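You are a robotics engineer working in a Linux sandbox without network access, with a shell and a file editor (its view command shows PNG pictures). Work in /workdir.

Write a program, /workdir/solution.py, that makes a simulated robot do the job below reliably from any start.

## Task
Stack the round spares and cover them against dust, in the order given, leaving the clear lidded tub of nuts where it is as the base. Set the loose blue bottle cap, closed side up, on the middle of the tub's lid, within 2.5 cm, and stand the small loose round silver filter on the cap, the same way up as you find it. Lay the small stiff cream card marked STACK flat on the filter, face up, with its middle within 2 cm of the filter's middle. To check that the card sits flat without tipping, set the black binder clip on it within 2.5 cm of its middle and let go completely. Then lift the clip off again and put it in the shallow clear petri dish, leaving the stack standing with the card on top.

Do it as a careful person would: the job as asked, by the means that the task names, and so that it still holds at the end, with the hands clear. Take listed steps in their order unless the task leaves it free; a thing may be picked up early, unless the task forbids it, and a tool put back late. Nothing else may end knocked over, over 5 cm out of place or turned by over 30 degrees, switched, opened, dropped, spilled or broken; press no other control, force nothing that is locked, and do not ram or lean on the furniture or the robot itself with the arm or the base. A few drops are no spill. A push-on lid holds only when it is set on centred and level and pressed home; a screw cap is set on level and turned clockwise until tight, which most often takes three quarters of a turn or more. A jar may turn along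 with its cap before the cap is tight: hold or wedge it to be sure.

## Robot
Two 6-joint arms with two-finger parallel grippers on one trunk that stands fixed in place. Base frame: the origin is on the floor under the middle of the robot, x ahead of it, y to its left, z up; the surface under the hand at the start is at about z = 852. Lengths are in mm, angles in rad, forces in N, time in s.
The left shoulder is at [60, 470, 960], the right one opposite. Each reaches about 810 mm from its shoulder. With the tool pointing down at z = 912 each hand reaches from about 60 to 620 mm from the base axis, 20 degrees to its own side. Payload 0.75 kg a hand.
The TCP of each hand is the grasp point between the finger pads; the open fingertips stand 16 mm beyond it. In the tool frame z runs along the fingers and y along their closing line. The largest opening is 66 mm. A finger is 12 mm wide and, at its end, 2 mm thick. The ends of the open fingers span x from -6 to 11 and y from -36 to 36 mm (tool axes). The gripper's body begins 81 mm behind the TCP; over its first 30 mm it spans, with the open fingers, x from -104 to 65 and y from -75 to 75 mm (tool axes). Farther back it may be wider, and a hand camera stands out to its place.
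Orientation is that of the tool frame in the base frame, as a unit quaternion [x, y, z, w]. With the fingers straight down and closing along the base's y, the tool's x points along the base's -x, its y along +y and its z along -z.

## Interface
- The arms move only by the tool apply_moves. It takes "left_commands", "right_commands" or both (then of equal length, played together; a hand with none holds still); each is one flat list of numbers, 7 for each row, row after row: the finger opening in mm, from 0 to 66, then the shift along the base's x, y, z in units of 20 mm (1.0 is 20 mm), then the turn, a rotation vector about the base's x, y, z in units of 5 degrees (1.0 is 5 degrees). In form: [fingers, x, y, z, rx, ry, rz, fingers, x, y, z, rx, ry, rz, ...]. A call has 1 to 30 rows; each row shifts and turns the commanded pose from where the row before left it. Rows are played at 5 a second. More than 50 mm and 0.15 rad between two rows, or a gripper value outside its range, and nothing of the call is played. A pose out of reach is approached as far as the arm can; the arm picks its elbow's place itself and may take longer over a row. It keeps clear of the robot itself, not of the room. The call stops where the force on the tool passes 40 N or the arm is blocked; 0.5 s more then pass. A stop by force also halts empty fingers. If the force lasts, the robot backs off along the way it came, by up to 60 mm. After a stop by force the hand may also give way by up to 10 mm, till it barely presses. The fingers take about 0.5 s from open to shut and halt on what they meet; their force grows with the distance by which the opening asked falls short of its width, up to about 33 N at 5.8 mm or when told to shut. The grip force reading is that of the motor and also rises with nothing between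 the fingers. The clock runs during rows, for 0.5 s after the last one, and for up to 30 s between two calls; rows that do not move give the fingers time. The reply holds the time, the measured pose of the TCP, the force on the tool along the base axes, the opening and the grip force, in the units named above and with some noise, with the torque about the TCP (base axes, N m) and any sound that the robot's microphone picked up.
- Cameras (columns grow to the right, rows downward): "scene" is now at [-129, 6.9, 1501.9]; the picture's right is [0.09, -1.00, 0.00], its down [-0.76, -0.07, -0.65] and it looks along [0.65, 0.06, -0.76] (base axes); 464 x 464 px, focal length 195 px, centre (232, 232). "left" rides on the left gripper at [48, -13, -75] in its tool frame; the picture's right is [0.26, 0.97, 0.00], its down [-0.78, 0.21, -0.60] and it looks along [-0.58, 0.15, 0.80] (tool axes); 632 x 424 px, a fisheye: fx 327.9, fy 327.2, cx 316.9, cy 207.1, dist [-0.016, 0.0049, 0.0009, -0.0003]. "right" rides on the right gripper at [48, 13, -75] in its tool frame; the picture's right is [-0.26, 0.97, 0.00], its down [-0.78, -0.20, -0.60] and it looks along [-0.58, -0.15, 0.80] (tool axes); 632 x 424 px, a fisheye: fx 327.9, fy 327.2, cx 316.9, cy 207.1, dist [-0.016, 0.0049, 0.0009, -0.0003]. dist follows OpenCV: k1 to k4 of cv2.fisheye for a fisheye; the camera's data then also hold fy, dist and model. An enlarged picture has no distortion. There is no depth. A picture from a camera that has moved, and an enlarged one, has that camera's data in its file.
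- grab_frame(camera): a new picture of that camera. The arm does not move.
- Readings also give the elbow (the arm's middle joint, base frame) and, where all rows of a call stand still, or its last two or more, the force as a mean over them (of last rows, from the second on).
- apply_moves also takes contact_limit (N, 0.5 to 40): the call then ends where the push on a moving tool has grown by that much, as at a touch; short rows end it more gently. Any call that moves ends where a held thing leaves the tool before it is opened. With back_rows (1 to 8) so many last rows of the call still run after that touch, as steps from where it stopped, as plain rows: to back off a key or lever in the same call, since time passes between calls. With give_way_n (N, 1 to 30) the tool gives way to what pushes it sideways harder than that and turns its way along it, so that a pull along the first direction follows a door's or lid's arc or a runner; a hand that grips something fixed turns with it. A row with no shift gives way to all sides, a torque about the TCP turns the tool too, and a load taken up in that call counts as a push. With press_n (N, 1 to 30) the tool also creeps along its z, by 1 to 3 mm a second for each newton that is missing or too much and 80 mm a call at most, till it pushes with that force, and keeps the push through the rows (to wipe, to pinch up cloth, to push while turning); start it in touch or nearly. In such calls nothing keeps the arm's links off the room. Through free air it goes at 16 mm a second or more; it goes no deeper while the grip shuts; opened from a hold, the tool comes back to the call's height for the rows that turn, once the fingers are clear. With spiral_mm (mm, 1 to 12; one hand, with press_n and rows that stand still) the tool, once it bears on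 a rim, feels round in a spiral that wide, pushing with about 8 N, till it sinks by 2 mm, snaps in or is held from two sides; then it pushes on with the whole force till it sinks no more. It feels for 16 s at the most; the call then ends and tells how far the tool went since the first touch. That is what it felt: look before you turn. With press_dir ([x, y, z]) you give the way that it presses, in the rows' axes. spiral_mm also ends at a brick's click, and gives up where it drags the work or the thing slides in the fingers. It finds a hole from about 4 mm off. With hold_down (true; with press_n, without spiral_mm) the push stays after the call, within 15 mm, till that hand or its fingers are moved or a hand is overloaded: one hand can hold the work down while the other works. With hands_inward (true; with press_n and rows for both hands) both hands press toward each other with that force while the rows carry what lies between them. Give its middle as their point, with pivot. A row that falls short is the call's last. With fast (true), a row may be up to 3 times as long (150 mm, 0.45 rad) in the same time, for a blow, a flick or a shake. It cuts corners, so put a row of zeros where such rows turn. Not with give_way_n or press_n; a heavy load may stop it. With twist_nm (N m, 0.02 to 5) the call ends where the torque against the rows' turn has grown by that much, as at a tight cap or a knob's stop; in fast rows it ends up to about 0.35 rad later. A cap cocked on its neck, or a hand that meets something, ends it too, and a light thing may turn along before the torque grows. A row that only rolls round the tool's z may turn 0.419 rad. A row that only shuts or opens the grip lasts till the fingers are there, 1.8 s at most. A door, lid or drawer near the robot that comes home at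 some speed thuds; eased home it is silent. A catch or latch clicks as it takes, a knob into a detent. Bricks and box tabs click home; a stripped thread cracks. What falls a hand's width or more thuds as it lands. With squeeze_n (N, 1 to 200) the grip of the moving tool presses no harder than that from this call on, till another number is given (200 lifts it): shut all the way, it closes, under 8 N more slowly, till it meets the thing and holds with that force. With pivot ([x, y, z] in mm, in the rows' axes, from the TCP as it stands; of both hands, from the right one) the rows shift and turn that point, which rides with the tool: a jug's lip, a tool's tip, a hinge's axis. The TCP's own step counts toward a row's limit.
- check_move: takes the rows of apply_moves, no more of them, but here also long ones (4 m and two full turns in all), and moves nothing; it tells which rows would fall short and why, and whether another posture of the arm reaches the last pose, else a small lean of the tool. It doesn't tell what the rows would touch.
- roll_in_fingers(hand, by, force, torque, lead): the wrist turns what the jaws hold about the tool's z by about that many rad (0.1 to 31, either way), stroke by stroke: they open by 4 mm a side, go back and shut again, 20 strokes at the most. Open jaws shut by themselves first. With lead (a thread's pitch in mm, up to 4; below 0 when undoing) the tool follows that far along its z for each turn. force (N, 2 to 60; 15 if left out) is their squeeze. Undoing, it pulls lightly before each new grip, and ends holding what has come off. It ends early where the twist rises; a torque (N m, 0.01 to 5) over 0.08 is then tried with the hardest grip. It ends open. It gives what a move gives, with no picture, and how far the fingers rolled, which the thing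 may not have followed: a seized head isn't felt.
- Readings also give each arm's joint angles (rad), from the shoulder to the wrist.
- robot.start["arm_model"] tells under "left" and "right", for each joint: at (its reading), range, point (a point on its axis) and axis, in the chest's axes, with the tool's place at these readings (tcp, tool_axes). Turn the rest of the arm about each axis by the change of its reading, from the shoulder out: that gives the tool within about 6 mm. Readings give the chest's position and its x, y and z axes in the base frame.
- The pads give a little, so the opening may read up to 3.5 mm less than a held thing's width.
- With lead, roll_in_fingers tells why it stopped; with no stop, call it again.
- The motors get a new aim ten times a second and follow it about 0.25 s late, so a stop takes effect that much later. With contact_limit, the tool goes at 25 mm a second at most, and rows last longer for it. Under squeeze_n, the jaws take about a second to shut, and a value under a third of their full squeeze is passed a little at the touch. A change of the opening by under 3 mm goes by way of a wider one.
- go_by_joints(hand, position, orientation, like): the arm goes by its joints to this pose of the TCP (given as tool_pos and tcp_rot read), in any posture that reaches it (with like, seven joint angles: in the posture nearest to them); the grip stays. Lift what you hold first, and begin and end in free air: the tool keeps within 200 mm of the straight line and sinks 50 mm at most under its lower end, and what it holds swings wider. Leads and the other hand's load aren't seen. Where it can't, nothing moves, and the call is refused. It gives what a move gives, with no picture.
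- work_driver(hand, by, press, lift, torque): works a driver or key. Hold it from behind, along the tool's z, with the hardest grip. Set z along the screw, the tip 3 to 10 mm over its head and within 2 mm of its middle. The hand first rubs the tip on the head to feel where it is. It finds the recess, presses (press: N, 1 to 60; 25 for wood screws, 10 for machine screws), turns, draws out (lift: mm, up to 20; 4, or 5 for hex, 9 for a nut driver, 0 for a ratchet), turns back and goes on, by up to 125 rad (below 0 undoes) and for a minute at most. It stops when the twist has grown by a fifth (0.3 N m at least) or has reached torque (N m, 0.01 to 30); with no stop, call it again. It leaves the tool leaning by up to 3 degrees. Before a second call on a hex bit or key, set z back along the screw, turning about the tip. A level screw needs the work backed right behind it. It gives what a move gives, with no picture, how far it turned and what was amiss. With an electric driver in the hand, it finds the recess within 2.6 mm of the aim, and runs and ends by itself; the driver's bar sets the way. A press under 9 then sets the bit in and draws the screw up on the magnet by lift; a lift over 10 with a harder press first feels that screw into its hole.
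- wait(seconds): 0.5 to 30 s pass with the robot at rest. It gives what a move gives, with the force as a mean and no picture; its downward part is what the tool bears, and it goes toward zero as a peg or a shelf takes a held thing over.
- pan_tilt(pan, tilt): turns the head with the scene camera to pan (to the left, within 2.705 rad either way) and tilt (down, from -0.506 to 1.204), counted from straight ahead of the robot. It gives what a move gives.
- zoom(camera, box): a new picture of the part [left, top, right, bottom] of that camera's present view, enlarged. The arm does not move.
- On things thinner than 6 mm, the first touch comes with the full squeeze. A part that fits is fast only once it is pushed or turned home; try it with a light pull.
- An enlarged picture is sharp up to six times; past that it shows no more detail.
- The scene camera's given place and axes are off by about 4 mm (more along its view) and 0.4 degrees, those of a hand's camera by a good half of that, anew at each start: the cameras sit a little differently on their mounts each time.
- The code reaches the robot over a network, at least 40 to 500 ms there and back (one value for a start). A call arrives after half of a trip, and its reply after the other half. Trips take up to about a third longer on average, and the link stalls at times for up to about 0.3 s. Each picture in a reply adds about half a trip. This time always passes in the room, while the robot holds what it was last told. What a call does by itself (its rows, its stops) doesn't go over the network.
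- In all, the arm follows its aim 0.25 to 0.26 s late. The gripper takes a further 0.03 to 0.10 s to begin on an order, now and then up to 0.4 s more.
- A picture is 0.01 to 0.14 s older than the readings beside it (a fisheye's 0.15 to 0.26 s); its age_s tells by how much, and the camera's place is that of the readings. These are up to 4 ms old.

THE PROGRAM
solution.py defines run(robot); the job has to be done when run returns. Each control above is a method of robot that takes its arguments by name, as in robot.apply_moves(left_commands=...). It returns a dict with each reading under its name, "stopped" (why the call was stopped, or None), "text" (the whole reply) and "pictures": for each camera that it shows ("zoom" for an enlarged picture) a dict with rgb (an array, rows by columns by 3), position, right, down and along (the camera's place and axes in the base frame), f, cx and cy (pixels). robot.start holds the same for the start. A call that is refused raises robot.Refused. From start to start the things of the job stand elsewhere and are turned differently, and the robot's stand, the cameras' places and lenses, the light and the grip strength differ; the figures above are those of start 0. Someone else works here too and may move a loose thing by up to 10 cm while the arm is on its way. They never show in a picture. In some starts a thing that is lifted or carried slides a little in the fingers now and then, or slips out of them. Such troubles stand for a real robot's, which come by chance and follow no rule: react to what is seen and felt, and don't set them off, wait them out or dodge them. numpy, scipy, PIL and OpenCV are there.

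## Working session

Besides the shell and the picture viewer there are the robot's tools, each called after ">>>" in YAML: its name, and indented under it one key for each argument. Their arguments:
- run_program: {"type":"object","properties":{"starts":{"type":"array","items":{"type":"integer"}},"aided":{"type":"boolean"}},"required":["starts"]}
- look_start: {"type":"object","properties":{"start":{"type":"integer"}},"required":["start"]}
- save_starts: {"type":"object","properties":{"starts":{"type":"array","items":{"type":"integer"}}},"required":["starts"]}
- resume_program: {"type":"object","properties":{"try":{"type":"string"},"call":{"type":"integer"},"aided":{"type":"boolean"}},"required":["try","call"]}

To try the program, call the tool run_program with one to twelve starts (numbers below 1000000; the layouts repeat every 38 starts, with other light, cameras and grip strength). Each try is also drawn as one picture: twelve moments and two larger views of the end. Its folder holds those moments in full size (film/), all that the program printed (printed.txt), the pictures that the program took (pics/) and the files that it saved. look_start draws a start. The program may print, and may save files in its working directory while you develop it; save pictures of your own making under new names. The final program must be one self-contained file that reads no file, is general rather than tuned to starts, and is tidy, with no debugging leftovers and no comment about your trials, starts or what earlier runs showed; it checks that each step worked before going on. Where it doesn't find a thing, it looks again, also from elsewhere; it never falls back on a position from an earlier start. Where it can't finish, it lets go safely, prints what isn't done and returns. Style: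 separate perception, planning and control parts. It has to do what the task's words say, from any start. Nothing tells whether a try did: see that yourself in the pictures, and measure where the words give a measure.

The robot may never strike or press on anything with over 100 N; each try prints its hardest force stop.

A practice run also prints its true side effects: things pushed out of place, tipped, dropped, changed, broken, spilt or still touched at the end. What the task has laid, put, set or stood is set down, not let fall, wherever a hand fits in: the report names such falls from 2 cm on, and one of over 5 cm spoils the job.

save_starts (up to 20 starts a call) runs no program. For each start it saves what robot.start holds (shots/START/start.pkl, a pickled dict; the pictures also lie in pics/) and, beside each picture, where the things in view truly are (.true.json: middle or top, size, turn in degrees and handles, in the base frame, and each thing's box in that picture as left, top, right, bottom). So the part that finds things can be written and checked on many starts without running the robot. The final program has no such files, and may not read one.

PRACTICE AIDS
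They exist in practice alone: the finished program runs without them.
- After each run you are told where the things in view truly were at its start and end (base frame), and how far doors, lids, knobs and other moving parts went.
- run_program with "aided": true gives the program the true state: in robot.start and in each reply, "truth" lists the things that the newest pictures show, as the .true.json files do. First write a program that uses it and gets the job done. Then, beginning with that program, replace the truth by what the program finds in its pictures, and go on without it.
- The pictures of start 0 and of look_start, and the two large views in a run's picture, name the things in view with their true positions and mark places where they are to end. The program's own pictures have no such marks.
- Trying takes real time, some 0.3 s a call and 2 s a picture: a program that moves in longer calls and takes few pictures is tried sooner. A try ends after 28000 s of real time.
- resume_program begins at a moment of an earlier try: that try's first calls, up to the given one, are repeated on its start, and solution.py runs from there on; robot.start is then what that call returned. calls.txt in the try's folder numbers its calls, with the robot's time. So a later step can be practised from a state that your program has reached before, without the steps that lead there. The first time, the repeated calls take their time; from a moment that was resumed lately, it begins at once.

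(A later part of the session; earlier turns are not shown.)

```bash
cd /workdir && wc -l src/*.py && cat src/00_header.py src/10_geometry.py src/20_calibration.py
```

```text
   30 src/00_header.py
  206 src/10_geometry.py
  216 src/20_calibration.py
  295 src/30_shapes.py
   64 src/40_eyes.py
  305 src/50_planning.py
  219 src/60_control.py
  351 src/70_job.py
 1686 total
"""Stack a cap, a filter and a card on a tub, test the card with a binder clip, put the clip away.

Lengths are in mm, angles in rad, places in the robot's base frame.  The parts of the file:

  geometry    arm kinematics and camera models
  perception  self-calibration on the bench's pattern; finding and measuring the things
  planning    hand poses and paths that are in reach and clear of the things
  control     moving the soft-jointed arms and the fingers
  job         the steps, each checked before the next
"""
from dataclasses import dataclass, field, replace
from itertools import product, starmap
from typing import Callable, NamedTuple

import cv2
import numpy as np
from scipy.optimize import least_squares
from scipy.spatial.transform import Rotation

BENCH_Z = 852.0
UP = np.array([0.0, 0.0, 1.0])
SIDES = ("left", "right")


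class Trouble(Exception):
    """A step could not be done."""


class Mishap(Trouble):
    """Something went wrong that another attempt may mend."""
# ======================================================================================
# Geometry
# ======================================================================================

UPPER_ARM = np.array([59.55, 0.0, 300.0])
FOREARM = 300.0
WRIST_TO_TCP = 200.0
JOINT_RANGE = np.array([[-3.054, 3.054], [-1.815, 1.221], [0.035, 3.106],
                        [-3.054, 3.054], [-1.832, 2.199], [-3.054, 3.054]])


def about_x(angle):
    c, s = np.cos(angle), np.sin(angle)
    return np.array([[1.0, 0.0, 0.0], [0.0, c, -s], [0.0, s, c]])


def about_y(angle):
    c, s = np.cos(angle), np.sin(angle)
    return np.array([[c, 0.0, s], [0.0, 1.0, 0.0], [-s, 0.0, c]])


def about_z(angle):
    c, s = np.cos(angle), np.sin(angle)
    return np.array([[c, -s, 0.0], [s, c, 0.0], [0.0, 0.0, 1.0]])


def turn_by(vector):
    return cv2.Rodrigues(np.asarray(vector, float))[0]


def turn_of(matrix):
    return Rotation.from_matrix(matrix).as_rotvec()


def norm(vectors):
    return np.linalg.norm(vectors, axis=-1)


def unit(vectors):
    return vectors / np.maximum(norm(vectors), 1e-9)[..., None]


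def wrap(angle, period=2 * np.pi):
    return (angle + period / 2) % period - period / 2


def bearing(vector):
    return np.arctan2(vector[1], vector[0])


@dataclass(frozen=True, eq=False)
class Pose:
    """A frame: its origin and its axes (as columns)."""
    at: np.ndarray
    axes: np.ndarray = field(default_factory=lambda: np.eye(3))

    def __matmul__(self, inner):
        return Pose(self.outward(inner.at), self.axes @ inner.axes)

    def outward(self, points):
        return np.asarray(points) @ self.axes.T + self.at

    def inward(self, points):
        return (np.asarray(points) - self.at) @ self.axes

    def inverse(self):
        return Pose(-self.at @ self.axes, self.axes.T)

    def shifted(self, shift):
        return Pose(self.at + shift, self.axes)

    def nudged(self, change):
        """Shifted by change[:3] and turned about its origin by change[3:] (outer axes)."""
        return Pose(self.at + change[:3], turn_by(change[3:]) @ self.axes)

    def change_to(self, other):
        return np.r_[other.at - self.at, turn_of(other.axes @ self.axes.T)]

    @property
    def yaw(self):
        return bearing(self.axes[:, 0])

    @property
    def lean(self):
        return np.arccos(np.clip(self.axes[2, 2], -1.0, 1.0))


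def level_pose(at, yaw=0.0):
    return Pose(np.array(at, float), about_z(yaw))


def hand_axes(heading, tilt, roll=0.0):
    """Fingers swung from straight down towards `heading` by `tilt`, then rolled."""
    return about_z(heading) @ about_y(np.pi - tilt) @ about_z(roll)


@dataclass(frozen=True, eq=False)
class Kinematics:
    """An arm's geometry; the left arm's roll joints count the other way round (`mirror`)."""
    shoulder: np.ndarray
    mirror: float

    def chain(self, joints):
        """The elbow, the wrist and the pose of the TCP."""
        axes = about_z(self.mirror * joints[0]) @ about_y(joints[1])
        elbow = self.shoulder + axes @ UPPER_ARM
        axes = axes @ about_y(joints[2])
        wrist = elbow + FOREARM * axes[:, 2]
        axes = axes @ about_z(self.mirror * joints[3]) @ about_y(joints[4]) @ about_z(self.mirror * joints[5])
        return elbow, wrist, Pose(wrist + WRIST_TO_TCP * axes[:, 2], axes)

    def forward(self, joints):
        return self.chain(joints)[2]

    def jacobian(self, joints):
        pose = self.forward(joints)
        return np.array([pose.change_to(self.forward(joints + step)) / 1e-4 for step in 1e-4 * np.eye(6)]).T

    def postures(self, pose, margin=0.1):
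        """The elbow-up joint vectors that give this pose, `margin` inside the joints' ranges."""
        upper = norm(UPPER_ARM)
        wrist = pose.at - WRIST_TO_TCP * pose.axes[:, 2] - self.shoulder
        span = norm(wrist)
        if not 100.0 < span < upper + FOREARM:
            return []
        heading, slope = bearing(wrist), np.arctan2(norm(wrist[:2]), wrist[2])
        above = np.arccos((upper ** 2 + span ** 2 - FOREARM ** 2) / (2 * upper * span))
        below = np.arccos((FOREARM ** 2 + span ** 2 - upper ** 2) / (2 * FOREARM * span))
        shoulder = slope - above - np.arctan2(UPPER_ARM[0], UPPER_ARM[2])
        rest = (about_z(heading) @ about_y(slope + below)).T @ pose.axes
        found = []
        for flip in (1.0, -1.0):
            joints = np.array([self.mirror * heading, shoulder, slope + below - shoulder,
                               self.mirror * np.arctan2(flip * rest[1, 2], flip * rest[0, 2]),
                               flip * np.arccos(np.clip(rest[2, 2], -1.0, 1.0)),
                               self.mirror * np.arctan2(flip * rest[2, 1], -flip * rest[2, 0])])
            if np.all(joints > JOINT_RANGE[:, 0] + margin) and np.all(joints < JOINT_RANGE[:, 1] - margin):
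                found.append(joints)
        return found

    def nearest_posture(self, pose, joints):
        found = self.postures(pose, margin=0.03)
        return min(found, key=lambda other: np.abs(other - joints).sum()) if found else None

    def sharpened(self, joints, pose):
        """Coarse joint readings, improved with the finer reading of the tool's pose."""
        weight = np.repeat([1 / 0.1, 1 / 0.0007], 3)
        slope = weight[:, None] * self.jacobian(joints)
        miss = weight * self.forward(joints).change_to(pose)
        return joints + np.linalg.solve(slope.T @ slope + np.eye(6) / 0.0007 ** 2, slope.T @ miss)


NOMINAL = {"left": Kinematics(np.array([60.0, 470.0, 960.0]), -1.0),
           "right": Kinematics(np.array([60.0, -470.0, 960.0]), 1.0)}


@dataclass(frozen=True, eq=False)
class View:
    """A picture, the pose of its camera (axes: right, down, along) and its lens."""
    camera: str
    rgb: np.ndarray
    pose: Pose
    focal: np.ndarray
    centre: np.ndarray
    fisheye: np.ndarray = None
    motors: np.ndarray = None
    opening: float = 66.0
    hidden: np.ndarray = None  # the pixels that a hand covers

    @property
    def size(self):
        return np.array(self.rgb.shape[1::-1])

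    def project(self, points):
        """Pixel (column, row) of each point; far outside the picture if it lies behind."""
        local = self.pose.inward(points)
        if self.fisheye is None:
            flat = local[..., :2] / np.maximum(local[..., 2:], 1e-3)
        else:
            radius = np.maximum(norm(local[..., :2]), 1e-9)
            angle = np.minimum(np.arctan2(radius, local[..., 2]), 1.6)
            flat = local[..., :2] * (angle * self._stretch(angle) / radius)[..., None]
        return np.clip(self.centre + self.focal * flat, -2e4, 2e4)

    def rays(self, pixels):
        flat = (np.asarray(pixels, float) - self.centre) / self.focal
        if self.fisheye is not None:
            radius = angle = np.maximum(norm(flat), 1e-9)
            for _ in range(4):
                angle = radius / self._stretch(angle)
            flat = flat * (np.tan(np.minimum(angle, 1.5)) / radius)[..., None]
        return unit(np.concatenate([flat, np.ones_like(flat[..., :1])], -1)) @ self.pose.axes.T

    def on_level(self, pixels, height):
        return meet_level(self.pose.at, self.rays(pixels), height)

    def shows(self, points, border=2.0):
        pixels = self.project(points)
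        return np.all((pixels > border) & (pixels < self.size - 1 - border), axis=-1)

    def _stretch(self, angle):
        return 1 + sum(k * angle ** (2 * n + 2) for n, k in enumerate(self.fisheye))


def meet_level(origin, rays, height):
    return origin + rays * ((height - origin[2]) / np.minimum(rays[..., 2:], -1e-3))
# ======================================================================================
# Perception: self-calibration on the bench's mottled pattern
# ======================================================================================

CELL = 2.0
BENCH_AREA = ((200.0, 860.0), (-500.0, 620.0))
FINGER_HULL = np.array([[x, y, z] for z, xs, ys in ((17, (-4, 9), (-1, 2)), (-40, (-21, 18), (4, 26)),
                                                    (-55, (-27, 27), (6, 28)), (-76, (-20, 20), (7, 28)))
                        for x in xs for y in ys], float)


def level_grid(area, height, cell):
    xs, ys = (np.arange(low, high, cell) for low, high in area)
    return np.stack([*np.meshgrid(xs, ys, indexing="ij"), np.full((len(xs), len(ys)), height)], -1)


BENCH_GRID = level_grid(BENCH_AREA, BENCH_Z, CELL)


def sample(image, pixels):
    """Values of an image at an array (rows x columns x 2) of sub-pixel places."""
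    pixels = pixels.astype(np.float32)
    return cv2.remap(image, pixels[..., 0], pixels[..., 1], cv2.INTER_LINEAR,
                     borderMode=cv2.BORDER_REPLICATE)


def sample_all(image, pixels):
    """The same for a list of places of any length."""
    rows = pixels.reshape(len(pixels), -1, 2)
    values = np.concatenate([sample(image, part) for part in np.array_split(rows, len(rows) // 30000 + 1)])
    return values.reshape(pixels.shape[:-1] + image.shape[2:])


def blur(image, sigma):
    return cv2.GaussianBlur(image, (0, 0), sigma)


def disc(radius):
    return cv2.getStructuringElement(cv2.MORPH_ELLIPSE, (2 * round(radius) + 1,) * 2)


def grow(mask, pixels):
    return cv2.dilate(mask.astype(np.uint8), disc(pixels)) > 0


def brightness(view):
    return np.log(view.rgb.astype(np.float32).mean(-1) + 4.0)


def finger_mask(view, hand):
    """Where the fingers of the hand that carries this camera are in its picture."""
    mask = np.zeros(view.rgb.shape[:2], np.uint8)
    share = np.linspace(0.0, 1.0, 6)[:, None, None, None]
    hull = (FINGER_HULL[:, None] * share + FINGER_HULL[None] * (1 - share)).reshape(-1, 3)
    for sign in (1.0, -1.0):
        points = hand.outward((hull + [0.0, view.opening / 2, 0.0]) * [1.0, sign, 1.0])
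        points = points[view.pose.inward(points)[:, 2] > 8.0]
        cv2.fillConvexPoly(mask, cv2.convexHull(view.project(points).astype(np.int32)), 1)
    return mask > 0


def bench_pattern(view, grid):
    """The band-passed picture laid on the bench, and where it shows bare bench."""
    pixels = view.project(grid)
    valid = view.shows(grid, 3.0) & (unit(grid - view.pose.at)[..., 2] < -0.3)
    if view.hidden is not None:
        valid &= sample(grow(view.hidden, 6).astype(np.uint8), pixels) == 0
    shade = sample(blur(brightness(view), 0.8), pixels)
    if valid.any():
        odd = np.abs(shade - np.percentile(shade[valid], 30)) > 0.75
        valid &= ~grow(odd & valid, 2)
    weight = valid.astype(np.float32)
    fine, coarse = (blur(shade * weight, s) / (blur(weight, s) + 1e-4) for s in (1.0, 8.0))
    return np.clip(fine - coarse, -0.3, 0.3) * weight, valid


def bench_map(tiles):
    """One pattern of the whole bench from the scene camera's enlarged tiles."""
    total, weights = 0.0, 1e-6
    for tile in tiles:
        pattern, valid = bench_pattern(tile, BENCH_GRID)
        weight = np.minimum(cv2.distanceTransform(valid.astype(np.uint8), cv2.DIST_L2, 3), 20.0)
        total, weights = total + pattern * weight, weights + weight
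    return (total / weights).astype(np.float32)


def peak_offset(before, peak, after):
    return 0.5 * (before - after) / np.minimum(before - 2 * peak + after, -1e-9)


def match_patterns(pattern, valid, reference, reach, half=9):
    """Grid cells of `pattern` and the cells of `reference` that show the same spot."""
    reference = np.pad(reference, reach)
    stride = 5 if reach < 20 else 8
    filled = cv2.blur(valid.astype(np.float32), (2 * half + 1,) * 2, borderType=cv2.BORDER_CONSTANT)
    pairs = []
    for i, j in stride * np.argwhere(filled[::stride, ::stride] > 0.85):
        patch = pattern[max(i - half, 0):i + half + 1, max(j - half, 0):j + half + 1]
        if patch.shape != (2 * half + 1,) * 2 or patch.std() < 0.008:
            continue
        window = reference[i - half:i + half + 2 * reach + 1, j - half:j + half + 2 * reach + 1]
        score = cv2.matchTemplate(window, patch, cv2.TM_CCOEFF_NORMED)
        a, b = np.unravel_index(score.argmax(), score.shape)
        if score[a, b] > 0.65 and 0 < min(a, b) and max(a, b) < 2 * reach:
            pairs.append([i, j, i + a - reach + peak_offset(*score[a - 1:a + 2, b]),
                          j + b - reach + peak_offset(*score[a, b - 1:b + 2])])
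    if len(pairs) < 25:
        return None
    pairs = np.array(pairs, np.float32)
    agree = cv2.findHomography(pairs[:, :2].copy(), pairs[:, 2:].copy(), cv2.RANSAC,
                               0.7 if reach < 5 else 2.0)[1]
    if agree is None or agree.sum() < max(25, 0.3 * len(pairs)):
        return None
    return pairs[agree.ravel() > 0]


class Calibration:
    """Joint offsets, camera mounts, arm bases and bench height that make all cameras agree."""

    ARM_SPREAD = np.r_[0.03, 0.015, 0.015, 0.06, 0.06, 0.06, [2.5] * 3, [0.004] * 3, 15.0, 15.0, 3.0]
    SPREAD = np.r_[ARM_SPREAD, ARM_SPREAD, [5.0] * 3, [0.007] * 3, 1.0]
    PART = {"left": slice(0, 15), "right": slice(15, 30), "scene": slice(30, 36)}

    def __init__(self, mounts):
        self.mounts = mounts
        self.errors = np.zeros(len(self.SPREAD))
        self.scene_pose = None
        self.reference = None
        self.sightings = {}
        self.matched = np.zeros(BENCH_GRID.shape[:2], np.float32)

    def set_map(self, tiles):
        self.scene_pose = tiles[0].pose
        self.reference = bench_map(tiles)

    @property
    def bench(self):
        return BENCH_Z + self.errors[-1]

    def offsets(self, side):
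        return self.errors[self.PART[side]][:6]

    def kinematics(self, side):
        return replace(NOMINAL[side], shoulder=NOMINAL[side].shoulder + self.errors[self.PART[side]][12:])

    def hand(self, view):
        return self.kinematics(view.camera).forward(view.motors + self.offsets(view.camera))

    def corrected(self, view):
        view = replace(view, pose=self._camera(view.camera, view.motors, self.errors))
        return view if view.camera == "scene" else replace(view, hidden=finger_mask(view, self.hand(view)))

    def learn(self, view, reaches):
        """Match a hand camera's picture to the map, ever more narrowly; tell if that worked."""
        before = self.errors
        for reach in reaches:
            sighting = self._sight(self.corrected(view), reach)
            if sighting is None:
                self.sightings.pop(view, None)
                self.errors = before
                return False
            self.sightings[view] = sighting
            self._solve()
        return True

    def bare_spots(self):
        """Spots round which the cameras have seen the bench's own pattern and nothing on it."""
        bare = cv2.boxFilter(self.matched, -1, (25, 25), normalize=False) >= 21
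        return self._spots(unit(self.scene_pose.inward(BENCH_GRID[::15, ::15][bare[::15, ::15]])), self.errors)

    def misfit(self, side):
        """The angle by which this hand's pictures typically still disagree with the map."""
        misses = [norm(self._miss(view, self.errors)) for view in self.sightings if view.camera == side]
        return np.median(np.concatenate(misses)) if misses else np.inf

    def _camera(self, camera, motors, errors):
        part = errors[self.PART[camera]]
        if camera == "scene":
            return self.scene_pose.nudged(part)
        hand = NOMINAL[camera].forward(motors + part[:6]).shifted(part[12:])
        return hand @ self.mounts[camera].nudged(part[6:12])

    def _spots(self, scene_rays, errors):
        scene = self._camera("scene", None, errors)
        return meet_level(scene.at, scene_rays @ scene.axes.T, BENCH_Z + errors[-1])

    def _sight(self, view, reach):
        """Rays of the hand camera and of the scene camera to the same spots, in their own axes."""
        def scene_rays(cells):
            spots = BENCH_GRID[0, 0] + CELL * np.concatenate([cells, 0 * cells[..., :1]], -1)
            return unit(self.scene_pose.inward(spots))

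        grid = self._spots(unit(self.scene_pose.inward(BENCH_GRID)), self.errors)
        pairs = match_patterns(*bench_pattern(view, grid), self.reference, reach)
        if pairs is None:
            return None
        if reach < 5:
            self.matched[tuple(pairs[:, :2].astype(int).T)] = 1.0
        pairs = pairs[np.linspace(0, len(pairs) - 1, min(len(pairs), 120)).astype(int)].astype(float)
        own = unit(view.pose.inward(self._spots(scene_rays(pairs[:, :2]), self.errors)))
        return own, scene_rays(pairs[:, 2:])

    def _miss(self, view, errors):
        own, scene_rays = self.sightings[view]
        camera = self._camera(view.camera, view.motors, errors)
        return unit(camera.inward(self._spots(scene_rays, errors))) - own

    def _solve(self):
        def misses(scaled):
            errors = scaled * self.SPREAD
            rays = np.concatenate([self._miss(view, errors) for view in self.sightings])
            rays = rays / (1 + (norm(rays)[:, None] / 0.004) ** 2) ** 0.25
            return np.r_[rays.ravel() / 0.004, scaled]

        self.errors = least_squares(misses, self.errors / self.SPREAD, method="lm",
                                    xtol=1e-4, ftol=1e-5).x * self.SPREAD
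```

```bash
cd /workdir && cat src/30_shapes.py src/40_eyes.py
```

```text
# ======================================================================================
# Perception: the things' shapes, and how they are matched to pictures
# ======================================================================================
# An edge is a row of 13 numbers: a point, the edge's direction there, the outward normals
# of the two faces that meet in it, and 1 if it shows only where it is part of the outline.


def edge_rows(points, directions, face, other_face, outline_only=False):
    parts = np.broadcast_arrays(points, unit(directions), face, other_face)
    return np.column_stack([*parts, np.full(len(points), float(outline_only))])


def spokes(count, start=0.0):
    angles = (np.arange(count) + start) * 2 * np.pi / count
    return np.column_stack([np.cos(angles), np.sin(angles), np.zeros(count)])


def rim(radius, height, facing=0.0, count=48):
    """A level circle: the top (1) or bottom (-1) edge of a cylinder, or (0) one seen from all sides."""
    outward = spokes(count)
    faces = (facing * UP, outward) if facing else (UP, -UP)
    return edge_rows(radius * outward + height * UP, np.cross(UP, outward), *faces)


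def flank(radii, heights, count=5):
    """The two straight lines that bound a cylinder or cone in a picture."""
    direction = (radii[1] - radii[0]) * spokes(48) + (heights[1] - heights[0]) * UP
    return np.vstack([edge_rows(radii[0] * spokes(48) + heights[0] * UP + share * direction, direction,
                                spokes(48, -0.5), spokes(48, 0.5), True)
                      for share in (np.arange(count) + 0.5) / count])


def line(corners, step, faces=(UP, -UP), outline_only=False):
    rows = []
    for start, end in zip(np.array(corners[:-1], float), np.array(corners[1:], float)):
        count = max(1, round(norm(end - start) / step))
        shares = (np.arange(count)[:, None] + 0.5) / count
        rows.append(edge_rows(start + shares * (end - start), end - start, *np.array(faces, float), outline_only))
    return np.vstack(rows)


def rectangle(length, width, height, step):
    return line([(length, width, height), (-length, width, height), (-length, -width, height),
                 (length, -width, height), (length, width, height)], step)


def block_outline(length, width, height):
    rows = []
    for outward in spokes(4):
        along = np.cross(UP, outward)
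        ends = [(outward + sign * along) * [length, width, 0.0] for sign in (-1.0, 1.0)]
        rows += [line([end + height * UP for end in ends], 8.0, (UP, outward), True),
                 line(ends, 8.0, (-UP, outward), True),
                 line([ends[1], ends[1] + height * UP], 8.0, (outward, along), True)]
    return np.vstack(rows)


def mirrored(edges):
    return np.vstack([edges, edges * np.r_[[1.0, -1.0, 1.0] * 4, 1.0]])


def clip_edges():
    """The clip on its side: x runs from its mouth through its spine (the origin) to its handles."""
    top, side, back = (-0.45, 0.0, 0.9), (0.0, 1.0, 0.0), (1.0, 0.0, 0.0)
    mouth, shoulder, heel = (-19.4, 12.7, 2.0), (0.0, 12.7, 11.3), (0.0, 12.7, 1.6)
    return mirrored(np.vstack([
        line([(-19.4, 0.0, 2.0), mouth, shoulder, (0.0, 0.0, 11.3)], 2.5),
        line([mouth, heel], 3.0, (side, side)),
        line([heel, shoulder], 3.0, (side, back)),
        line([(-14.6, 8.0, 6.4), (4.0, 5.0, 14.7), (19.2, 7.8, 22.2), (19.2, 0.0, 22.2)], 2.5, (top, back)),
        line([(6.0, 5.3, 2.2), (19.1, 7.7, 2.2), (19.1, 0.0, 2.2)], 3.0)]))


@dataclass(frozen=True, eq=False)
class Shape:
    """A thing as it stands: the origin is in the middle of its underside."""
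    name: str
    radius: float
    height: float
    edges: np.ndarray
    colours: Callable
    tone: Callable = None
    half: tuple = None  # half its length and width, unless it is round
    wall: float = 0.0  # of a hollow thing
    symmetry: float = 0.0  # the turn after which it looks the same; 0 for round things
    detail: float = 0.25  # the finest edge detail that is worth looking at
    step: float = 2.5  # of the grid on which it is searched

    def bounds(self, margin=0.0):
        side = self.radius + margin
        return np.array([[x, y, z] for x in (-side, side) for y in (-side, side) for z in (0.0, self.height)])

    def distance(self, points):
        """How far each point (given in the thing's frame) is outside it."""
        if self.half is None:
            beside = norm(points[..., :2]) - self.radius
        else:
            over = np.abs(points[..., :2]) - self.half
            beside = norm(np.maximum(over, 0.0)) + np.minimum(over.max(-1), 0.0)
        if self.wall:
            beside = np.maximum(beside, -beside - self.wall)
        above = np.abs(points[..., 2] - self.height / 2) - self.height / 2
        return np.hypot(np.maximum(beside, 0.0), np.maximum(above, 0.0)) + np.minimum(np.maximum(beside, above), 0.0)

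    def standing(self, play):
        """How far the six coordinates may be off when it stands level at a known height."""
        return np.array([play, play, 0.0, 0.0, 0.0, play / self.radius * (self.symmetry > 0)])

    def seen(self, eyes):
        """Which edges face each eye (given in the thing's frame)."""
        points, facing = self.edges[:, :3], []
        for normals in (self.edges[:, 6:9], self.edges[:, 9:12]):
            facing.append(eyes @ normals.T > (points * normals).sum(1))
        return np.where(self.edges[:, 12] > 0, facing[0] ^ facing[1], facing[0] | facing[1])


# Colour tests: the log colours on the thing and round it, both relative to the bench.
def is_blue(on, _):
    return (on[..., 2] - on[..., 1] > 0.2) & (on[..., 1] > on[..., 0])


def is_bright(on, _):
    return on.mean(-1) > 0.45


def is_pale(on, around):
    return is_bright(on, around) & (np.ptp(on, axis=-1) < 0.4)


def is_pale_spot(on, around):
    return is_pale(on, around) & (on.mean(-1) - around.mean(-1) > 0.35)


def is_dark(on, _):
    return (on.mean(-1) < 0.9) & (np.ptp(on, axis=-1) < 0.3)


def is_on_dark(on, around):
    return is_dark(on, None) & (around.mean(-1) < 0.8)


# Tones: what is kept of a picture (with `scale` pixels to the mm) when its edges are taken.
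def without_print(image, scale):
    """Brightness with fine dark print wiped out, and how yellow each spot is."""
    yellow = cv2.medianBlur(image[..., :2].min(-1) - image[..., 2], 5)
    return np.dstack([cv2.morphologyEx(image.mean(-1), cv2.MORPH_CLOSE, disc(1.5 * scale)), 3.0 * yellow])


def silhouette(image, scale):
    """All that is much brighter than the bench, in one even shade."""
    shade = np.minimum(image.max(-1), 2.2 * np.percentile(image.max(-1), 25))
    return np.dstack([cv2.morphologyEx(shade, cv2.MORPH_CLOSE, disc(2.5 * scale))] * 2)


TUB = Shape("tub", 60.5, 122.0, np.vstack([rim(60.5, 122.0, 1, 72), flank((48.0, 57.0), (0.0, 108.0), 10),
                                           rim(48.0, 0.0, -1)]), is_pale, detail=0.5, step=5.0)
CAP = Shape("cap", 23.5, 26.0, np.vstack([rim(23.3, 25.7, 1), flank((23.5, 23.5), (0.0, 25.0)),
                                          rim(23.5, 0.0, -1)]), is_blue)
FILTER = Shape("filter", 18.5, 22.0, np.vstack([rim(18.3, 14.4, 1), flank((18.5, 18.5), (6.8, 14.3), 3),
                                                rim(18.4, 6.8, -1), rim(14.7, 14.6, 0, 24)]), is_pale_spot)
CARD = Shape("card", 74.0, 0.4, rectangle(63.5, 38.0, 0.2, 4.0), is_pale, without_print,
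             half=(63.5, 38.0), symmetry=np.pi, step=4.0)
BOX = Shape("glove box", 124.0, 66.0, block_outline(107.5, 61.0, 66.0), is_bright, silhouette,
            half=(107.5, 61.0), symmetry=np.pi, detail=0.8, step=6.0)
CLIP = Shape("clip", 23.0, 23.0, clip_edges(), is_dark, half=(20.0, 13.0), symmetry=2 * np.pi, detail=0.5, step=1.8)
DISH = Shape("dish", 44.0, 14.0, np.vstack([rim(43.5, 14.0, 0, 64), rim(43.5, 1.0)]), is_on_dark,
             wall=4.0, detail=0.7, step=3.0)


def shares(support, seen, normals):
    """The mean support of the edges that are seen, for each of four directions in the picture."""
    weights = (normals @ spokes(8)[:4, :2].T) ** 2
    return (support * seen) @ weights / (seen @ weights + 4.0)


class EdgeImage:
    """The direction and strength of a picture's edges, at the scale that suits one thing."""

    def __init__(self, view, shape, place):
        self.view, self.shape = view, shape
        self.scale = view.focal[0] / norm(place - view.pose.at)
        self.grain = max(0.8, shape.detail * self.scale)
        image = view.rgb.astype(np.float32)
        if shape.tone:
            image = shape.tone(image, self.scale)
        image = blur(image, 0.7 * self.grain)
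        across, down = (cv2.Sobel(image, cv2.CV_32F, *order) for order in ((1, 0), (0, 1)))
        tensor = blur(np.dstack([(across ** 2 - down ** 2).sum(-1), 2 * (across * down).sum(-1),
                                 (across ** 2 + down ** 2).sum(-1)]), self.grain)
        self.tensor = tensor / (6.0 * np.median(tensor[..., 2]) + 1.0)
        self.visible = np.ones(image.shape[:2], np.uint8) if view.hidden is None else (~view.hidden).astype(np.uint8)
        self.visible[:2] = self.visible[-2:] = self.visible[:, :2] = self.visible[:, -2:] = 0

    def busyness(self, places):
        """How much detail there is round each place."""
        detail = blur(self.tensor[..., 2] / (self.tensor[..., 2] + 1.0) * self.visible, 7.0 * self.scale)
        return sample_all(detail, self.view.project(places + self.shape.height / 3 * UP))

    def agreement(self, yaws, places):
        """For each yaw and place, how much of the shape's edges the picture bears out."""
        view, shape = self.view, self.shape
        directions = blur(self.tensor[..., :2] / (self.tensor[..., 2:] + 1.0), max(0.5, 0.4 * shape.step * self.scale))
        block = max(view.focal[0] / self.scale / 30.0, 5.0 * shape.step)
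        blocks = np.unique(places // block, axis=0, return_inverse=True)[1].ravel()
        scores = np.zeros((len(yaws), len(places)))
        for members in (blocks == number for number in range(blocks.max() + 1)):
            middle, rise = places[members].mean(0), shape.height / 2 * UP
            shifts = view.project(places[members] + rise) - view.project(middle + rise)
            for row, yaw in enumerate(yaws):
                _, pixels, normals = self._laid(level_pose(middle, yaw))
                pixels = pixels + shifts[:, None]
                share = shares(self._along(sample(directions, pixels), normals), sample(self.visible, pixels), normals)
                scores[row, members] = (share.min(1) + share.mean(1)) / 2
        return scores

    def trace(self, pose, reach):
        """The thing's points in view, the nearest fitting edge for each, its normal and a weight."""
        points, pixels, normals = self._laid(pose)
        shown = sample(self.visible, pixels[None])[0] > 0
        points, pixels, normals = points[shown], pixels[shown], normals[shown]
        if not shown.any():
            return points, pixels, normals, np.zeros(0)
        steps = np.linspace(-1.0, 1.0, 31)
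        reach = max(reach * self.scale, 2.5 * self.grain)
        spots = pixels[:, None] + reach * steps[:, None] * normals[:, None]
        strength = np.sqrt(np.maximum(self._along(sample(self.tensor, spots), normals[:, None]), 0.0))
        peaks = (strength[:, 1:-1] >= strength[:, :-2]) & (strength[:, 1:-1] >= strength[:, 2:])
        merit = peaks * np.sqrt(strength[:, 1:-1]) * np.exp(-1.5 * steps[1:-1] ** 2)
        best, rows = merit.argmax(1) + 1, np.arange(len(points))
        before, peak, after = (strength[rows, best + k] for k in (-1, 0, 1))
        offsets = reach * (steps[best] + np.clip(peak_offset(before, peak, after), -0.5, 0.5) / 15.0)
        weights = (merit.max(1) > 0) * peak ** 2 / (peak ** 2 + 1.0)
        return points, pixels + offsets[:, None] * normals, normals, weights

    def _laid(self, pose):
        """The points of the edges that face the camera, their pixels, and the edges' normals there."""
        edges = self.shape.edges[self.shape.seen(pose.inward(self.view.pose.at))]
        pixels = self.view.project(pose.outward(edges[:, :3]))
        along = unit(self.view.project(pose.outward(edges[:, :3] + 0.5 * edges[:, 3:6])) - pixels)
        return edges[:, :3], pixels, along[:, ::-1] * [1.0, -1.0]

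    @staticmethod
    def _along(tensor, normals):
        across, down = normals[..., 0], normals[..., 1]
        return tensor[..., 0] * (across ** 2 - down ** 2) + tensor[..., 1] * 2 * across * down


class Fit(NamedTuple):
    pose: Pose
    quality: float  # the share of the shape's edges that the pictures bear out


def fit_edges(images, start, spread, reaches=(3.0, 2.0, 1.0, 0.5), pivot=None):
    """The pose near `start` that fits the pictures' edges, and the share of edges that it explains.

    `spread` is how far it may be shifted along and turned about the axes of `pivot`; 0 fixes it."""
    spread = np.array(spread, float)
    free = spread > 0
    pivot = pivot or Pose(start.at)
    relative = pivot.inverse() @ start

    def pose_for(scaled):
        change = np.zeros(6)
        change[free] = scaled * spread[free]
        return pivot @ Pose(change[:3], turn_by(change[3:])) @ relative

    def misses(scaled):
        pose = pose_for(scaled)
        return np.concatenate([((image.view.project(pose.outward(points)) - found) * normals).sum(1) / image.grain
                               for image, (points, found, normals, _) in zip(images, traces)])

    def costs(scaled):
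        miss = misses(scaled)
        return np.r_[np.sign(miss) * np.sqrt(weights * np.log1p(miss ** 2)), scaled]

    scaled = np.zeros(free.sum())
    for reach in reaches:
        traces = [image.trace(pose_for(scaled), reach) for image in images]
        weights = np.concatenate([trace[3] for trace in traces])
        scaled = least_squares(costs, scaled, method="lm", xtol=1e-4, ftol=1e-4).x
    support = weights * (np.abs(misses(scaled)) < 1.3)
    return Fit(pose_for(scaled), shares(support, support >= 0, np.vstack([trace[2] for trace in traces])).min())


def colour_fits(view, shape, places):
    """At which places the picture's colours would suit the thing."""
    image = np.log(view.rgb.astype(np.float32) + 4.0)
    shade = image.mean(-1)
    bench = np.median(image[np.abs(shade - np.percentile(shade, 25)) < 0.15], axis=0)
    scale = view.focal[0] / np.median(norm(places - view.pose.at))
    image = blur(image - bench, max(1.0, 2.0 * scale))
    middle = places + min(shape.height, shape.edges[:, 2].max()) * UP
    parts = [np.median(sample_all(image, view.project(middle[:, None] + radius * spokes(5))), axis=1)
             for radius in (0.45 * shape.radius, 1.5 * shape.radius + 5.0)]
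    return shape.colours(*parts) & view.shows(middle, 0.5 * shape.radius * scale)
# ======================================================================================
# Perception: looking for the things and measuring them
# ======================================================================================

SEARCH_AREA = ((220.0, 780.0), (-400.0, 520.0))
TILE_MIDDLES = np.array([(x, y, BENCH_Z) for x, ys in ((360, (420, 220, 20, -180, -380)), (610, (420, 180, -60, -300)))
                         for y in ys])
CONVINCING = {TUB: 0.42, CAP: 0.38, FILTER: 0.42, CARD: 0.5, BOX: 0.2, CLIP: 0.36, DISH: 0.32}  # in a search
PRESENT = 0.25  # the least quality of a fit that bears out a thing's expected place


def candidates(view, shape, places, count=4):
    """The likeliest poses, well apart, of a thing that stands at one of these places."""
    places = places[colour_fits(view, shape, places)] if len(places) else places
    if not len(places):
        return []
    image = EdgeImage(view, shape, np.median(places, axis=0))
    if shape is CLIP:
        busyness = image.busyness(places)
        places = places[busyness >= min(0.28, busyness.max())]
    yaws = np.arange(0.0, max(shape.symmetry, 0.01), 1.5 * shape.step / shape.radius)
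    scores = image.agreement(yaws, places)
    found = []
    for _ in range(count):
        turn, place = np.unravel_index(scores.argmax(), scores.shape)
        if scores[turn, place] < 0.05:
            break
        fit = fit_edges([image], level_pose(places[place], yaws[turn]), shape.standing(1.5 * shape.step),
                        (shape.step, 0.5 * shape.step, 0.5))
        found.append(Fit(fit.pose, 0.6 * fit.quality + 0.4 * scores[turn, place]))
        scores[np.ix_(np.abs(wrap(yaws - yaws[turn])) < 0.6, norm(places - places[place]) < 12.0)] = 0.0
    return found


def search(shape, views, places):
    """The poses at which the thing seems to stand, each place judged in the picture that holds it best."""
    middles = places + shape.height / 2 * UP
    best = np.argmin([np.abs(view.project(middles) - view.size / 2).max(-1) for view in views], axis=0)
    return [fit for number, view in enumerate(views)
            for fit in candidates(view, shape, places[(best == number) & view.shows(middles)])]


def is_same(shape, pose, other):
    return norm(pose.at - other.at) < 8.0 and abs(wrap(pose.yaw - other.yaw, shape.symmetry or 0.1)) < 0.3


class Eyes:
    """Takes the pictures and measures things in them."""

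    def __init__(self, link):
        self.link = link

    def tile(self, camera, middle, reach=110.0):
        return self.link.close_up(camera, middle + reach * spokes(8))

    def close_up(self, camera, shape, pose):
        return self.link.close_up(camera, pose.outward(shape.bounds(10.0)))

    def measure(self, camera, shape, pose, spread, pivot=None):
        """The thing's pose in a new picture, given that it is within about `spread` of this one."""
        image = EdgeImage(self.close_up(camera, shape, pose), shape, pose.at)
        fits = [fit_edges([image], pose, spread, reaches, pivot)
                for reaches in ((1.0, 0.5), (2.5, 1.5, 0.5), (6.0, 4.0, 2.0, 1.0, 0.5))]
        return max(fits, key=lambda fit: fit.quality - 0.02 * norm(fit.pose.at - pose.at))
```

```bash
cd /workdir && cat src/50_planning.py
```

```text
# ======================================================================================
# Planning
# ======================================================================================

OPEN = 66.0
PINCH = np.array([2.5, 0.0, 12.0])  # where the fingertips meet, in the hand's frame
TIP = np.array([8.0, 0.0, 16.0])  # the corner of the shut fingertips that is lowest when they slant
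STAND_OFF = 55.0  # how far behind its grip the hand stops for a last look
RISE = 14.0  # the last part of the way down, which the wrist does alone
LEEWAY = 30.0  # clearance beyond which more is worth nothing
DEAR = 6.5  # the cost of a plan beyond which the thing is first brought to a better place


def block_surface(*spans, step=16.0):
    ticks = [np.linspace(low, high, int(np.ceil((high - low) / step)) + 1) for low, high in spans]
    points = np.stack(np.meshgrid(*ticks), -1).reshape(-1, 3)
    return points[(points[..., None] == np.array(spans)).any((1, 2))]


def finger_surface():
    """Points of the finger on the +y side when it is shut."""
    levels, sides = (-76, -55, -40, 16), ((-20, -26, -21, -3), (20, 26, 18, 8), (8, 7, 6, 0), (28, 28, 26, 2))
    points = []
    for z in (16, 10, 2, -8, -18, -29, -40, -55, -66, -76):
        back, front, inner, outer = (np.interp(z, levels, side) for side in sides)
        points += [(x, y, z) for x in (back, (back + front) / 2, front) for y in (inner, outer)]
    return np.array(points)


FINGER = finger_surface()
PALM = np.vstack([block_surface((-32, 22), (-76, 76), (-105, -73)), block_surface((-40, 25), (-30, 30), (-200, -105)),
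                  block_surface((-115, -60), (-26, 26), (-141, -94)), block_surface((41, 65), (-26, 26), (-97, -73))])


class Room:
    """What is known to be where."""

    def __init__(self, calibration, places=()):
        self.calibration = calibration
        self.places = dict(places)

    def supposing(self, shape, pose):
        return Room(self.calibration, {**self.places, shape: pose})

    @property
    def bench(self):
        return self.calibration.bench

    def distance(self, points, without=()):
        """How far each point is from the bench and the things."""
        return np.min([points[:, 2] - self.bench] + [shape.distance(pose.inward(points))
                      for shape, pose in self.places.items() if shape not in without], axis=0)

    def clearances(self, model, joints, opening, without=()):
        """The room that is left round the fingers, and round the rest of the arm."""
        elbow, wrist, hand = model.chain(joints)
        finger = FINGER + [0.0, opening / 2, 0.0]
        fingers = self.distance(hand.outward(np.vstack([finger, finger * [1.0, -1.0, 1.0]])), without)
        palm = hand.outward(PALM)
        forearm = self.distance(np.linspace(wrist, elbow, 8)) - 45.0
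        return fingers.min(), min(self.distance(palm).min(), forearm.min())

    def load_clearance(self, hand, load):
        shape, grip = load
        return self.distance((hand @ grip.inverse()).outward(shape.edges[:, :3]), (shape,)).min()


def pinching(point, axes):
    """The hand's pose with its fingertips on this point."""
    return Pose(np.array(point, float) - axes @ PINCH, axes)


def raised(hand, rise):
    """The hand with its fingertips so much higher: turned about the wrist, unless it points steeply down."""
    along = hand.axes[:, 2]
    tilt = np.arccos(-along[2])
    if tilt < 0.55:
        return hand.shifted(rise * UP)
    turn = turn_by(unit(np.cross(along, UP)) * (np.arccos(-along[2] - rise / WRIST_TO_TCP) - tilt))
    return Pose(hand.at + WRIST_TO_TCP * (turn @ along - along), turn @ hand.axes)


def backed_off(hand, distance):
    return hand.shifted(-distance * hand.axes[:, 2])


def awkwardness(model, joints):
    hand = model.forward(joints)
    aside = np.cross(unit((hand.at - model.shoulder) * [1.0, 1.0, 0.0]), hand.axes[:, 2])[2]
    return (2.0 * aside ** 2 + 3.0 * max(0.0, 0.85 - joints[2]) + 3.0 * max(0.0, 0.6 - joints[4])
            + max(0.0, np.abs(joints[[3, 5]]).max() - 2.2))


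class Grip(NamedTuple):
    """A way to hold a thing."""
    hand: Pose  # in the thing's frame
    opening: float  # of the fingers before and after
    cost: float = 0.0
    prising: Pose = Pose(np.zeros(3))  # how the thing moves as the fingers shut


TILTS = np.radians([5.0, 15.0, 25.0, 35.0, 42.0, 47.0, 51.0, 54.0, 57.0])
HEADINGS = np.radians(np.arange(-180.0, 180.0, 7.5))


def tilt_cost(tilt):
    return min(20.0 * (tilt - np.radians(47.0)) ** 2, 2.0)


def round_grips(height, opening):
    return [Grip(pinching((0.0, 0.0, height), hand_axes(0.0, tilt)), opening, tilt_cost(tilt)) for tilt in TILTS]


def clip_grips():
    """Across the body, from the mouth's side or from the handles' side, square if that can be."""
    return [Grip(pinching((x, 0.0, 9.0), hand_axes(heading + swerve, tilt)), 44.0, tilt_cost(tilt) + 9.0 * abs(swerve))
            for heading, x in ((0.0, -5.0), (np.pi, -3.0)) for tilt in TILTS for swerve in (0.0, -0.17, 0.17, -0.35, 0.35)]


def card_grips():
    """Flat on an edge that juts out; the lower finger lifts that edge as the fingers shut."""
    grips = []
    for inward in spokes(4):
        half = np.abs(inward[:2]) @ CARD.half
        hinge = Pose(half * inward)
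        for lift, depth, aside, swerve in product((20.0, 28.0, 36.0, 44.0), (16.0, 12.0), (0.0, -16.0, 16.0),
                                                  np.radians(np.arange(-45.0, 46.0, 7.5))):
            prising = hinge @ Pose(np.zeros(3), turn_by(np.cross(UP, inward) * lift / half / 2)) @ hinge.inverse()
            axes = hand_axes(bearing(inward) + swerve, np.pi / 2, CARD_ROLL)
            hand = pinching((depth - 4.0 - half) * inward + aside * np.cross(UP, inward), axes)
            cost = swerve ** 2 + lift / 40.0 + abs(aside) / 20.0 + (16.0 - depth) / 4.0
            grips.append(Grip(hand, OPEN, cost, prising))
    return grips


CARD_ROLL = np.pi / 2
GRIPS = {CAP: round_grips(15.0, OPEN), FILTER: round_grips(10.5, 58.0), CARD: card_grips(), CLIP: clip_grips()}


def pick_poses(shape, pose, grip):
    """The hand at its last look, just before it is there, and there."""
    hand = pose @ grip.prising @ grip.hand
    if shape is CARD:
        ready = raised(hand, -10.0)
        return backed_off(ready, 35.0), ready, hand
    ready = raised(hand, RISE)
    return backed_off(ready, STAND_OFF), ready, hand


def place_poses(shape, pose, grip):
    """The hand above the place, at it, and drawn back from it."""
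    hand = pose @ grip.hand
    clear = backed_off(hand, 45.0) if shape is CARD else raised(hand, 45.0)
    return raised(hand, 30.0), hand, clear


LIFTS = np.array([[0.0, -lift, lift * fold, 0.0, 0.0, 0.0]
                  for lift in (0.0, 0.1, 0.2, 0.3, 0.45, 0.6) for fold in (0.0, 0.6)][1:])


class Plan(NamedTuple):
    cost: float
    grip: Grip
    pose: Pose  # of the thing


class Planner:
    """Chooses grips and routes for one arm."""

    def __init__(self, room, side):
        self.room, self.side = room, side

    @property
    def model(self):
        return self.room.calibration.kinematics(self.side)

    def posture(self, hand):
        """The joints for this pose, away from their stops, a stretched elbow and a straight wrist; else None."""
        for joints in self.model.postures(hand, 0.0):
            motors = joints - self.room.calibration.offsets(self.side)
            if (motors[2] > 0.45 and motors[4] > 0.2
                    and np.all(np.abs(motors - JOINT_RANGE.mean(1)) < np.ptp(JOINT_RANGE, axis=1) / 2 - 0.12)):
                return joints
        return None

    def pick(self, shape, grip):
        """The best way to take a thing with this grip, or None."""
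        pose = self.room.places[shape]
        poses = [pose] if shape.symmetry else [level_pose(pose.at, heading) for heading in HEADINGS]
        return self._best(Plan(self.pick_cost(shape, pose, grip), grip, pose) for pose in poses)

    def place(self, shape, grip, spot):
        """The best way to set a thing down with its middle on this spot, or None."""
        poses = [resting(shape, spot, heading) for heading in HEADINGS]
        return self._best(Plan(self.place_cost(shape, pose, grip), grip, pose) for pose in poses)

    def transfer(self, shape, spot):
        """The best way to take a thing such that it can be set down on this spot, or None."""
        picks = sorted(filter(None, (self.pick(shape, grip) for grip in GRIPS[shape])), key=lambda plan: plan.cost)
        places = [self.place(shape, pick.grip, spot) for pick in picks[:14]]
        return self._best(pick._replace(cost=pick.cost + place.cost) for pick, place in zip(picks, places) if place)

    def drag(self, start, end):
        """The best pose of the shut fingers to press on `start` and slide to `end`, or None."""
        hands = [Pose(start - axes @ TIP, axes) for axes in starmap(hand_axes, product(HEADINGS, TILTS[4:7]))]
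        plan = self._best(Plan(self.cost([raised(hand, rise).shifted(shift) for rise in (30.0, 4.0)
                                          for shift in (0.0, end - start)], 0.0, CARD), None, hand) for hand in hands)
        return plan and plan.pose

    def relay(self, shape, spots, taker, goal):
        """How to bring a thing to one of these spots, so that `taker` can carry it from there to `goal`."""
        picks = sorted(filter(None, (self.pick(shape, grip) for grip in GRIPS[shape])), key=lambda plan: plan.cost)
        onward = [plan for plan in (taker.place(shape, grip, goal) for grip in GRIPS[shape] if grip.cost < 1.0) if plan]
        spots, plans = spots[np.argsort(norm(spots - self.room.places[shape].at))], []
        for spot, swerve, flip in product(spots if picks and onward else [], (-0.5, 0.0, 0.5), (0.0, np.pi)):
            pose = level_pose(spot, bearing(spot - taker.model.shoulder) + swerve + flip)
            plan = self._best(Plan(pick.cost + self.place_cost(shape, pose, pick.grip), pick.grip, pose) for pick in picks[:4])
            cost = min(taker.pick_cost(shape, pose, other.grip) + other.cost for other in onward) if plan else np.inf
            if cost < DEAR:
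                plans.append(plan._replace(cost=plan.cost + cost))
            if len(plans) == 12:
                break
        return self._best(plans)

    def route(self, start, goal, opening, load=None):
        """Joint vectors that lead to `goal` over everything, as low as is safe."""
        def clearance(joints):
            room = min(self.room.clearances(self.model, joints, opening, load[:1] if load else ()))
            return min(room, self.room.load_clearance(self.model.forward(joints), load)) if load else room

        def leg(first, last):
            return list(np.linspace(first, last, int(np.abs(last - first).max() / 0.04) + 2)[1:])

        def is_clear(path, widening):
            for joints in path:
                at = self.model.forward(joints).at
                needed = min([30.0] + [room - 3.0 + widening * norm(at - end) for end, room in ends])
                if joints[1] < JOINT_RANGE[1, 0] + 0.1 or clearance(joints) < needed:
                    return False
            return True

        ends = [(self.model.forward(joints).at, clearance(joints)) for joints in (start, goal)]
        for widening in (0.15, 0.06, 0.0):
            ups, downs = ([lift for lift in LIFTS if is_clear(leg(end, end + lift), widening)] for end in (start, goal))
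            for up, down in sorted(product(ups, downs), key=lambda pair: norm(pair[0]) + norm(pair[1])):
                if is_clear(leg(start + up, goal + down), widening):
                    return leg(start, start + up) + leg(start + up, goal + down) + leg(goal + down, goal)
        raise Trouble(f"there is no clear way for the {self.side} arm")

    def pick_cost(self, shape, pose, grip):
        return grip.cost + self.cost(pick_poses(shape, pose, grip), grip.opening, shape)

    def place_cost(self, shape, pose, grip):
        return self.cost(place_poses(shape, pose, grip), CARD_RELEASE if shape is CARD else grip.opening, shape)

    def cost(self, hands, opening, shape):
        postures = []
        for hand in hands:
            postures.append(self.posture(hand))
            if postures[-1] is None or np.abs(postures[-1] - postures[0]).max() > 1.2:
                return np.inf
        cost = max(awkwardness(self.model, joints) for joints in postures)
        if cost > 5.0:
            return np.inf
        fingers, arm = np.min([self.room.clearances(self.model, joints, opening, (shape,))
                               for joints in postures], axis=0)
        if fingers < 1.5 or arm < 8.0:
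            return np.inf
        return cost + 3.0 / fingers + 4.0 * (1.0 - min(arm, LEEWAY) / LEEWAY) ** 2

    @staticmethod
    def _best(plans):
        return min((plan for plan in plans if np.isfinite(plan.cost)), key=lambda plan: plan.cost, default=None)


def jutting_poses(card, box, overhang=26.0):
    """The card slid straight to each side of the box, till its nearest edge juts out."""
    for outward in spokes(4):
        direction = box.axes @ outward
        reach = np.min(CARD.half / np.maximum(np.abs(direction @ card.axes)[:2], 1e-6))
        shift = np.abs(outward[:2]) @ BOX.half + min(overhang, 0.5 * reach) - reach - box.inward(card.at) @ outward
        yield card.shifted(shift * direction)


CARD_RELEASE = 24.0
BALANCE = {CLIP: np.array([-4.0, 0.0, 0.0])}  # the point of the underside that the weight rests on


def resting(shape, spot, yaw):
    """The pose of a thing that stands with its weight on this spot."""
    return level_pose(spot, yaw) @ Pose(-BALANCE.get(shape, np.zeros(3)))


def straight_path(model, joints, target):
    """Joint vectors along the straight line to a pose, or None where the arm cannot follow it."""
    start = model.forward(joints)
    change = start.change_to(target)
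    steps = int(np.ceil(max(norm(change[:3]) / 15.0, norm(change[3:]) / 0.06, 1e-9)))
    path = [joints]
    for step in range(1, steps + 1):
        joints = model.nearest_posture(start.nudged(change * step / steps), joints)
        if joints is None or np.abs(joints - path[-1]).max() > 0.5:
            return None
        path.append(joints)
    return path[1:]
```

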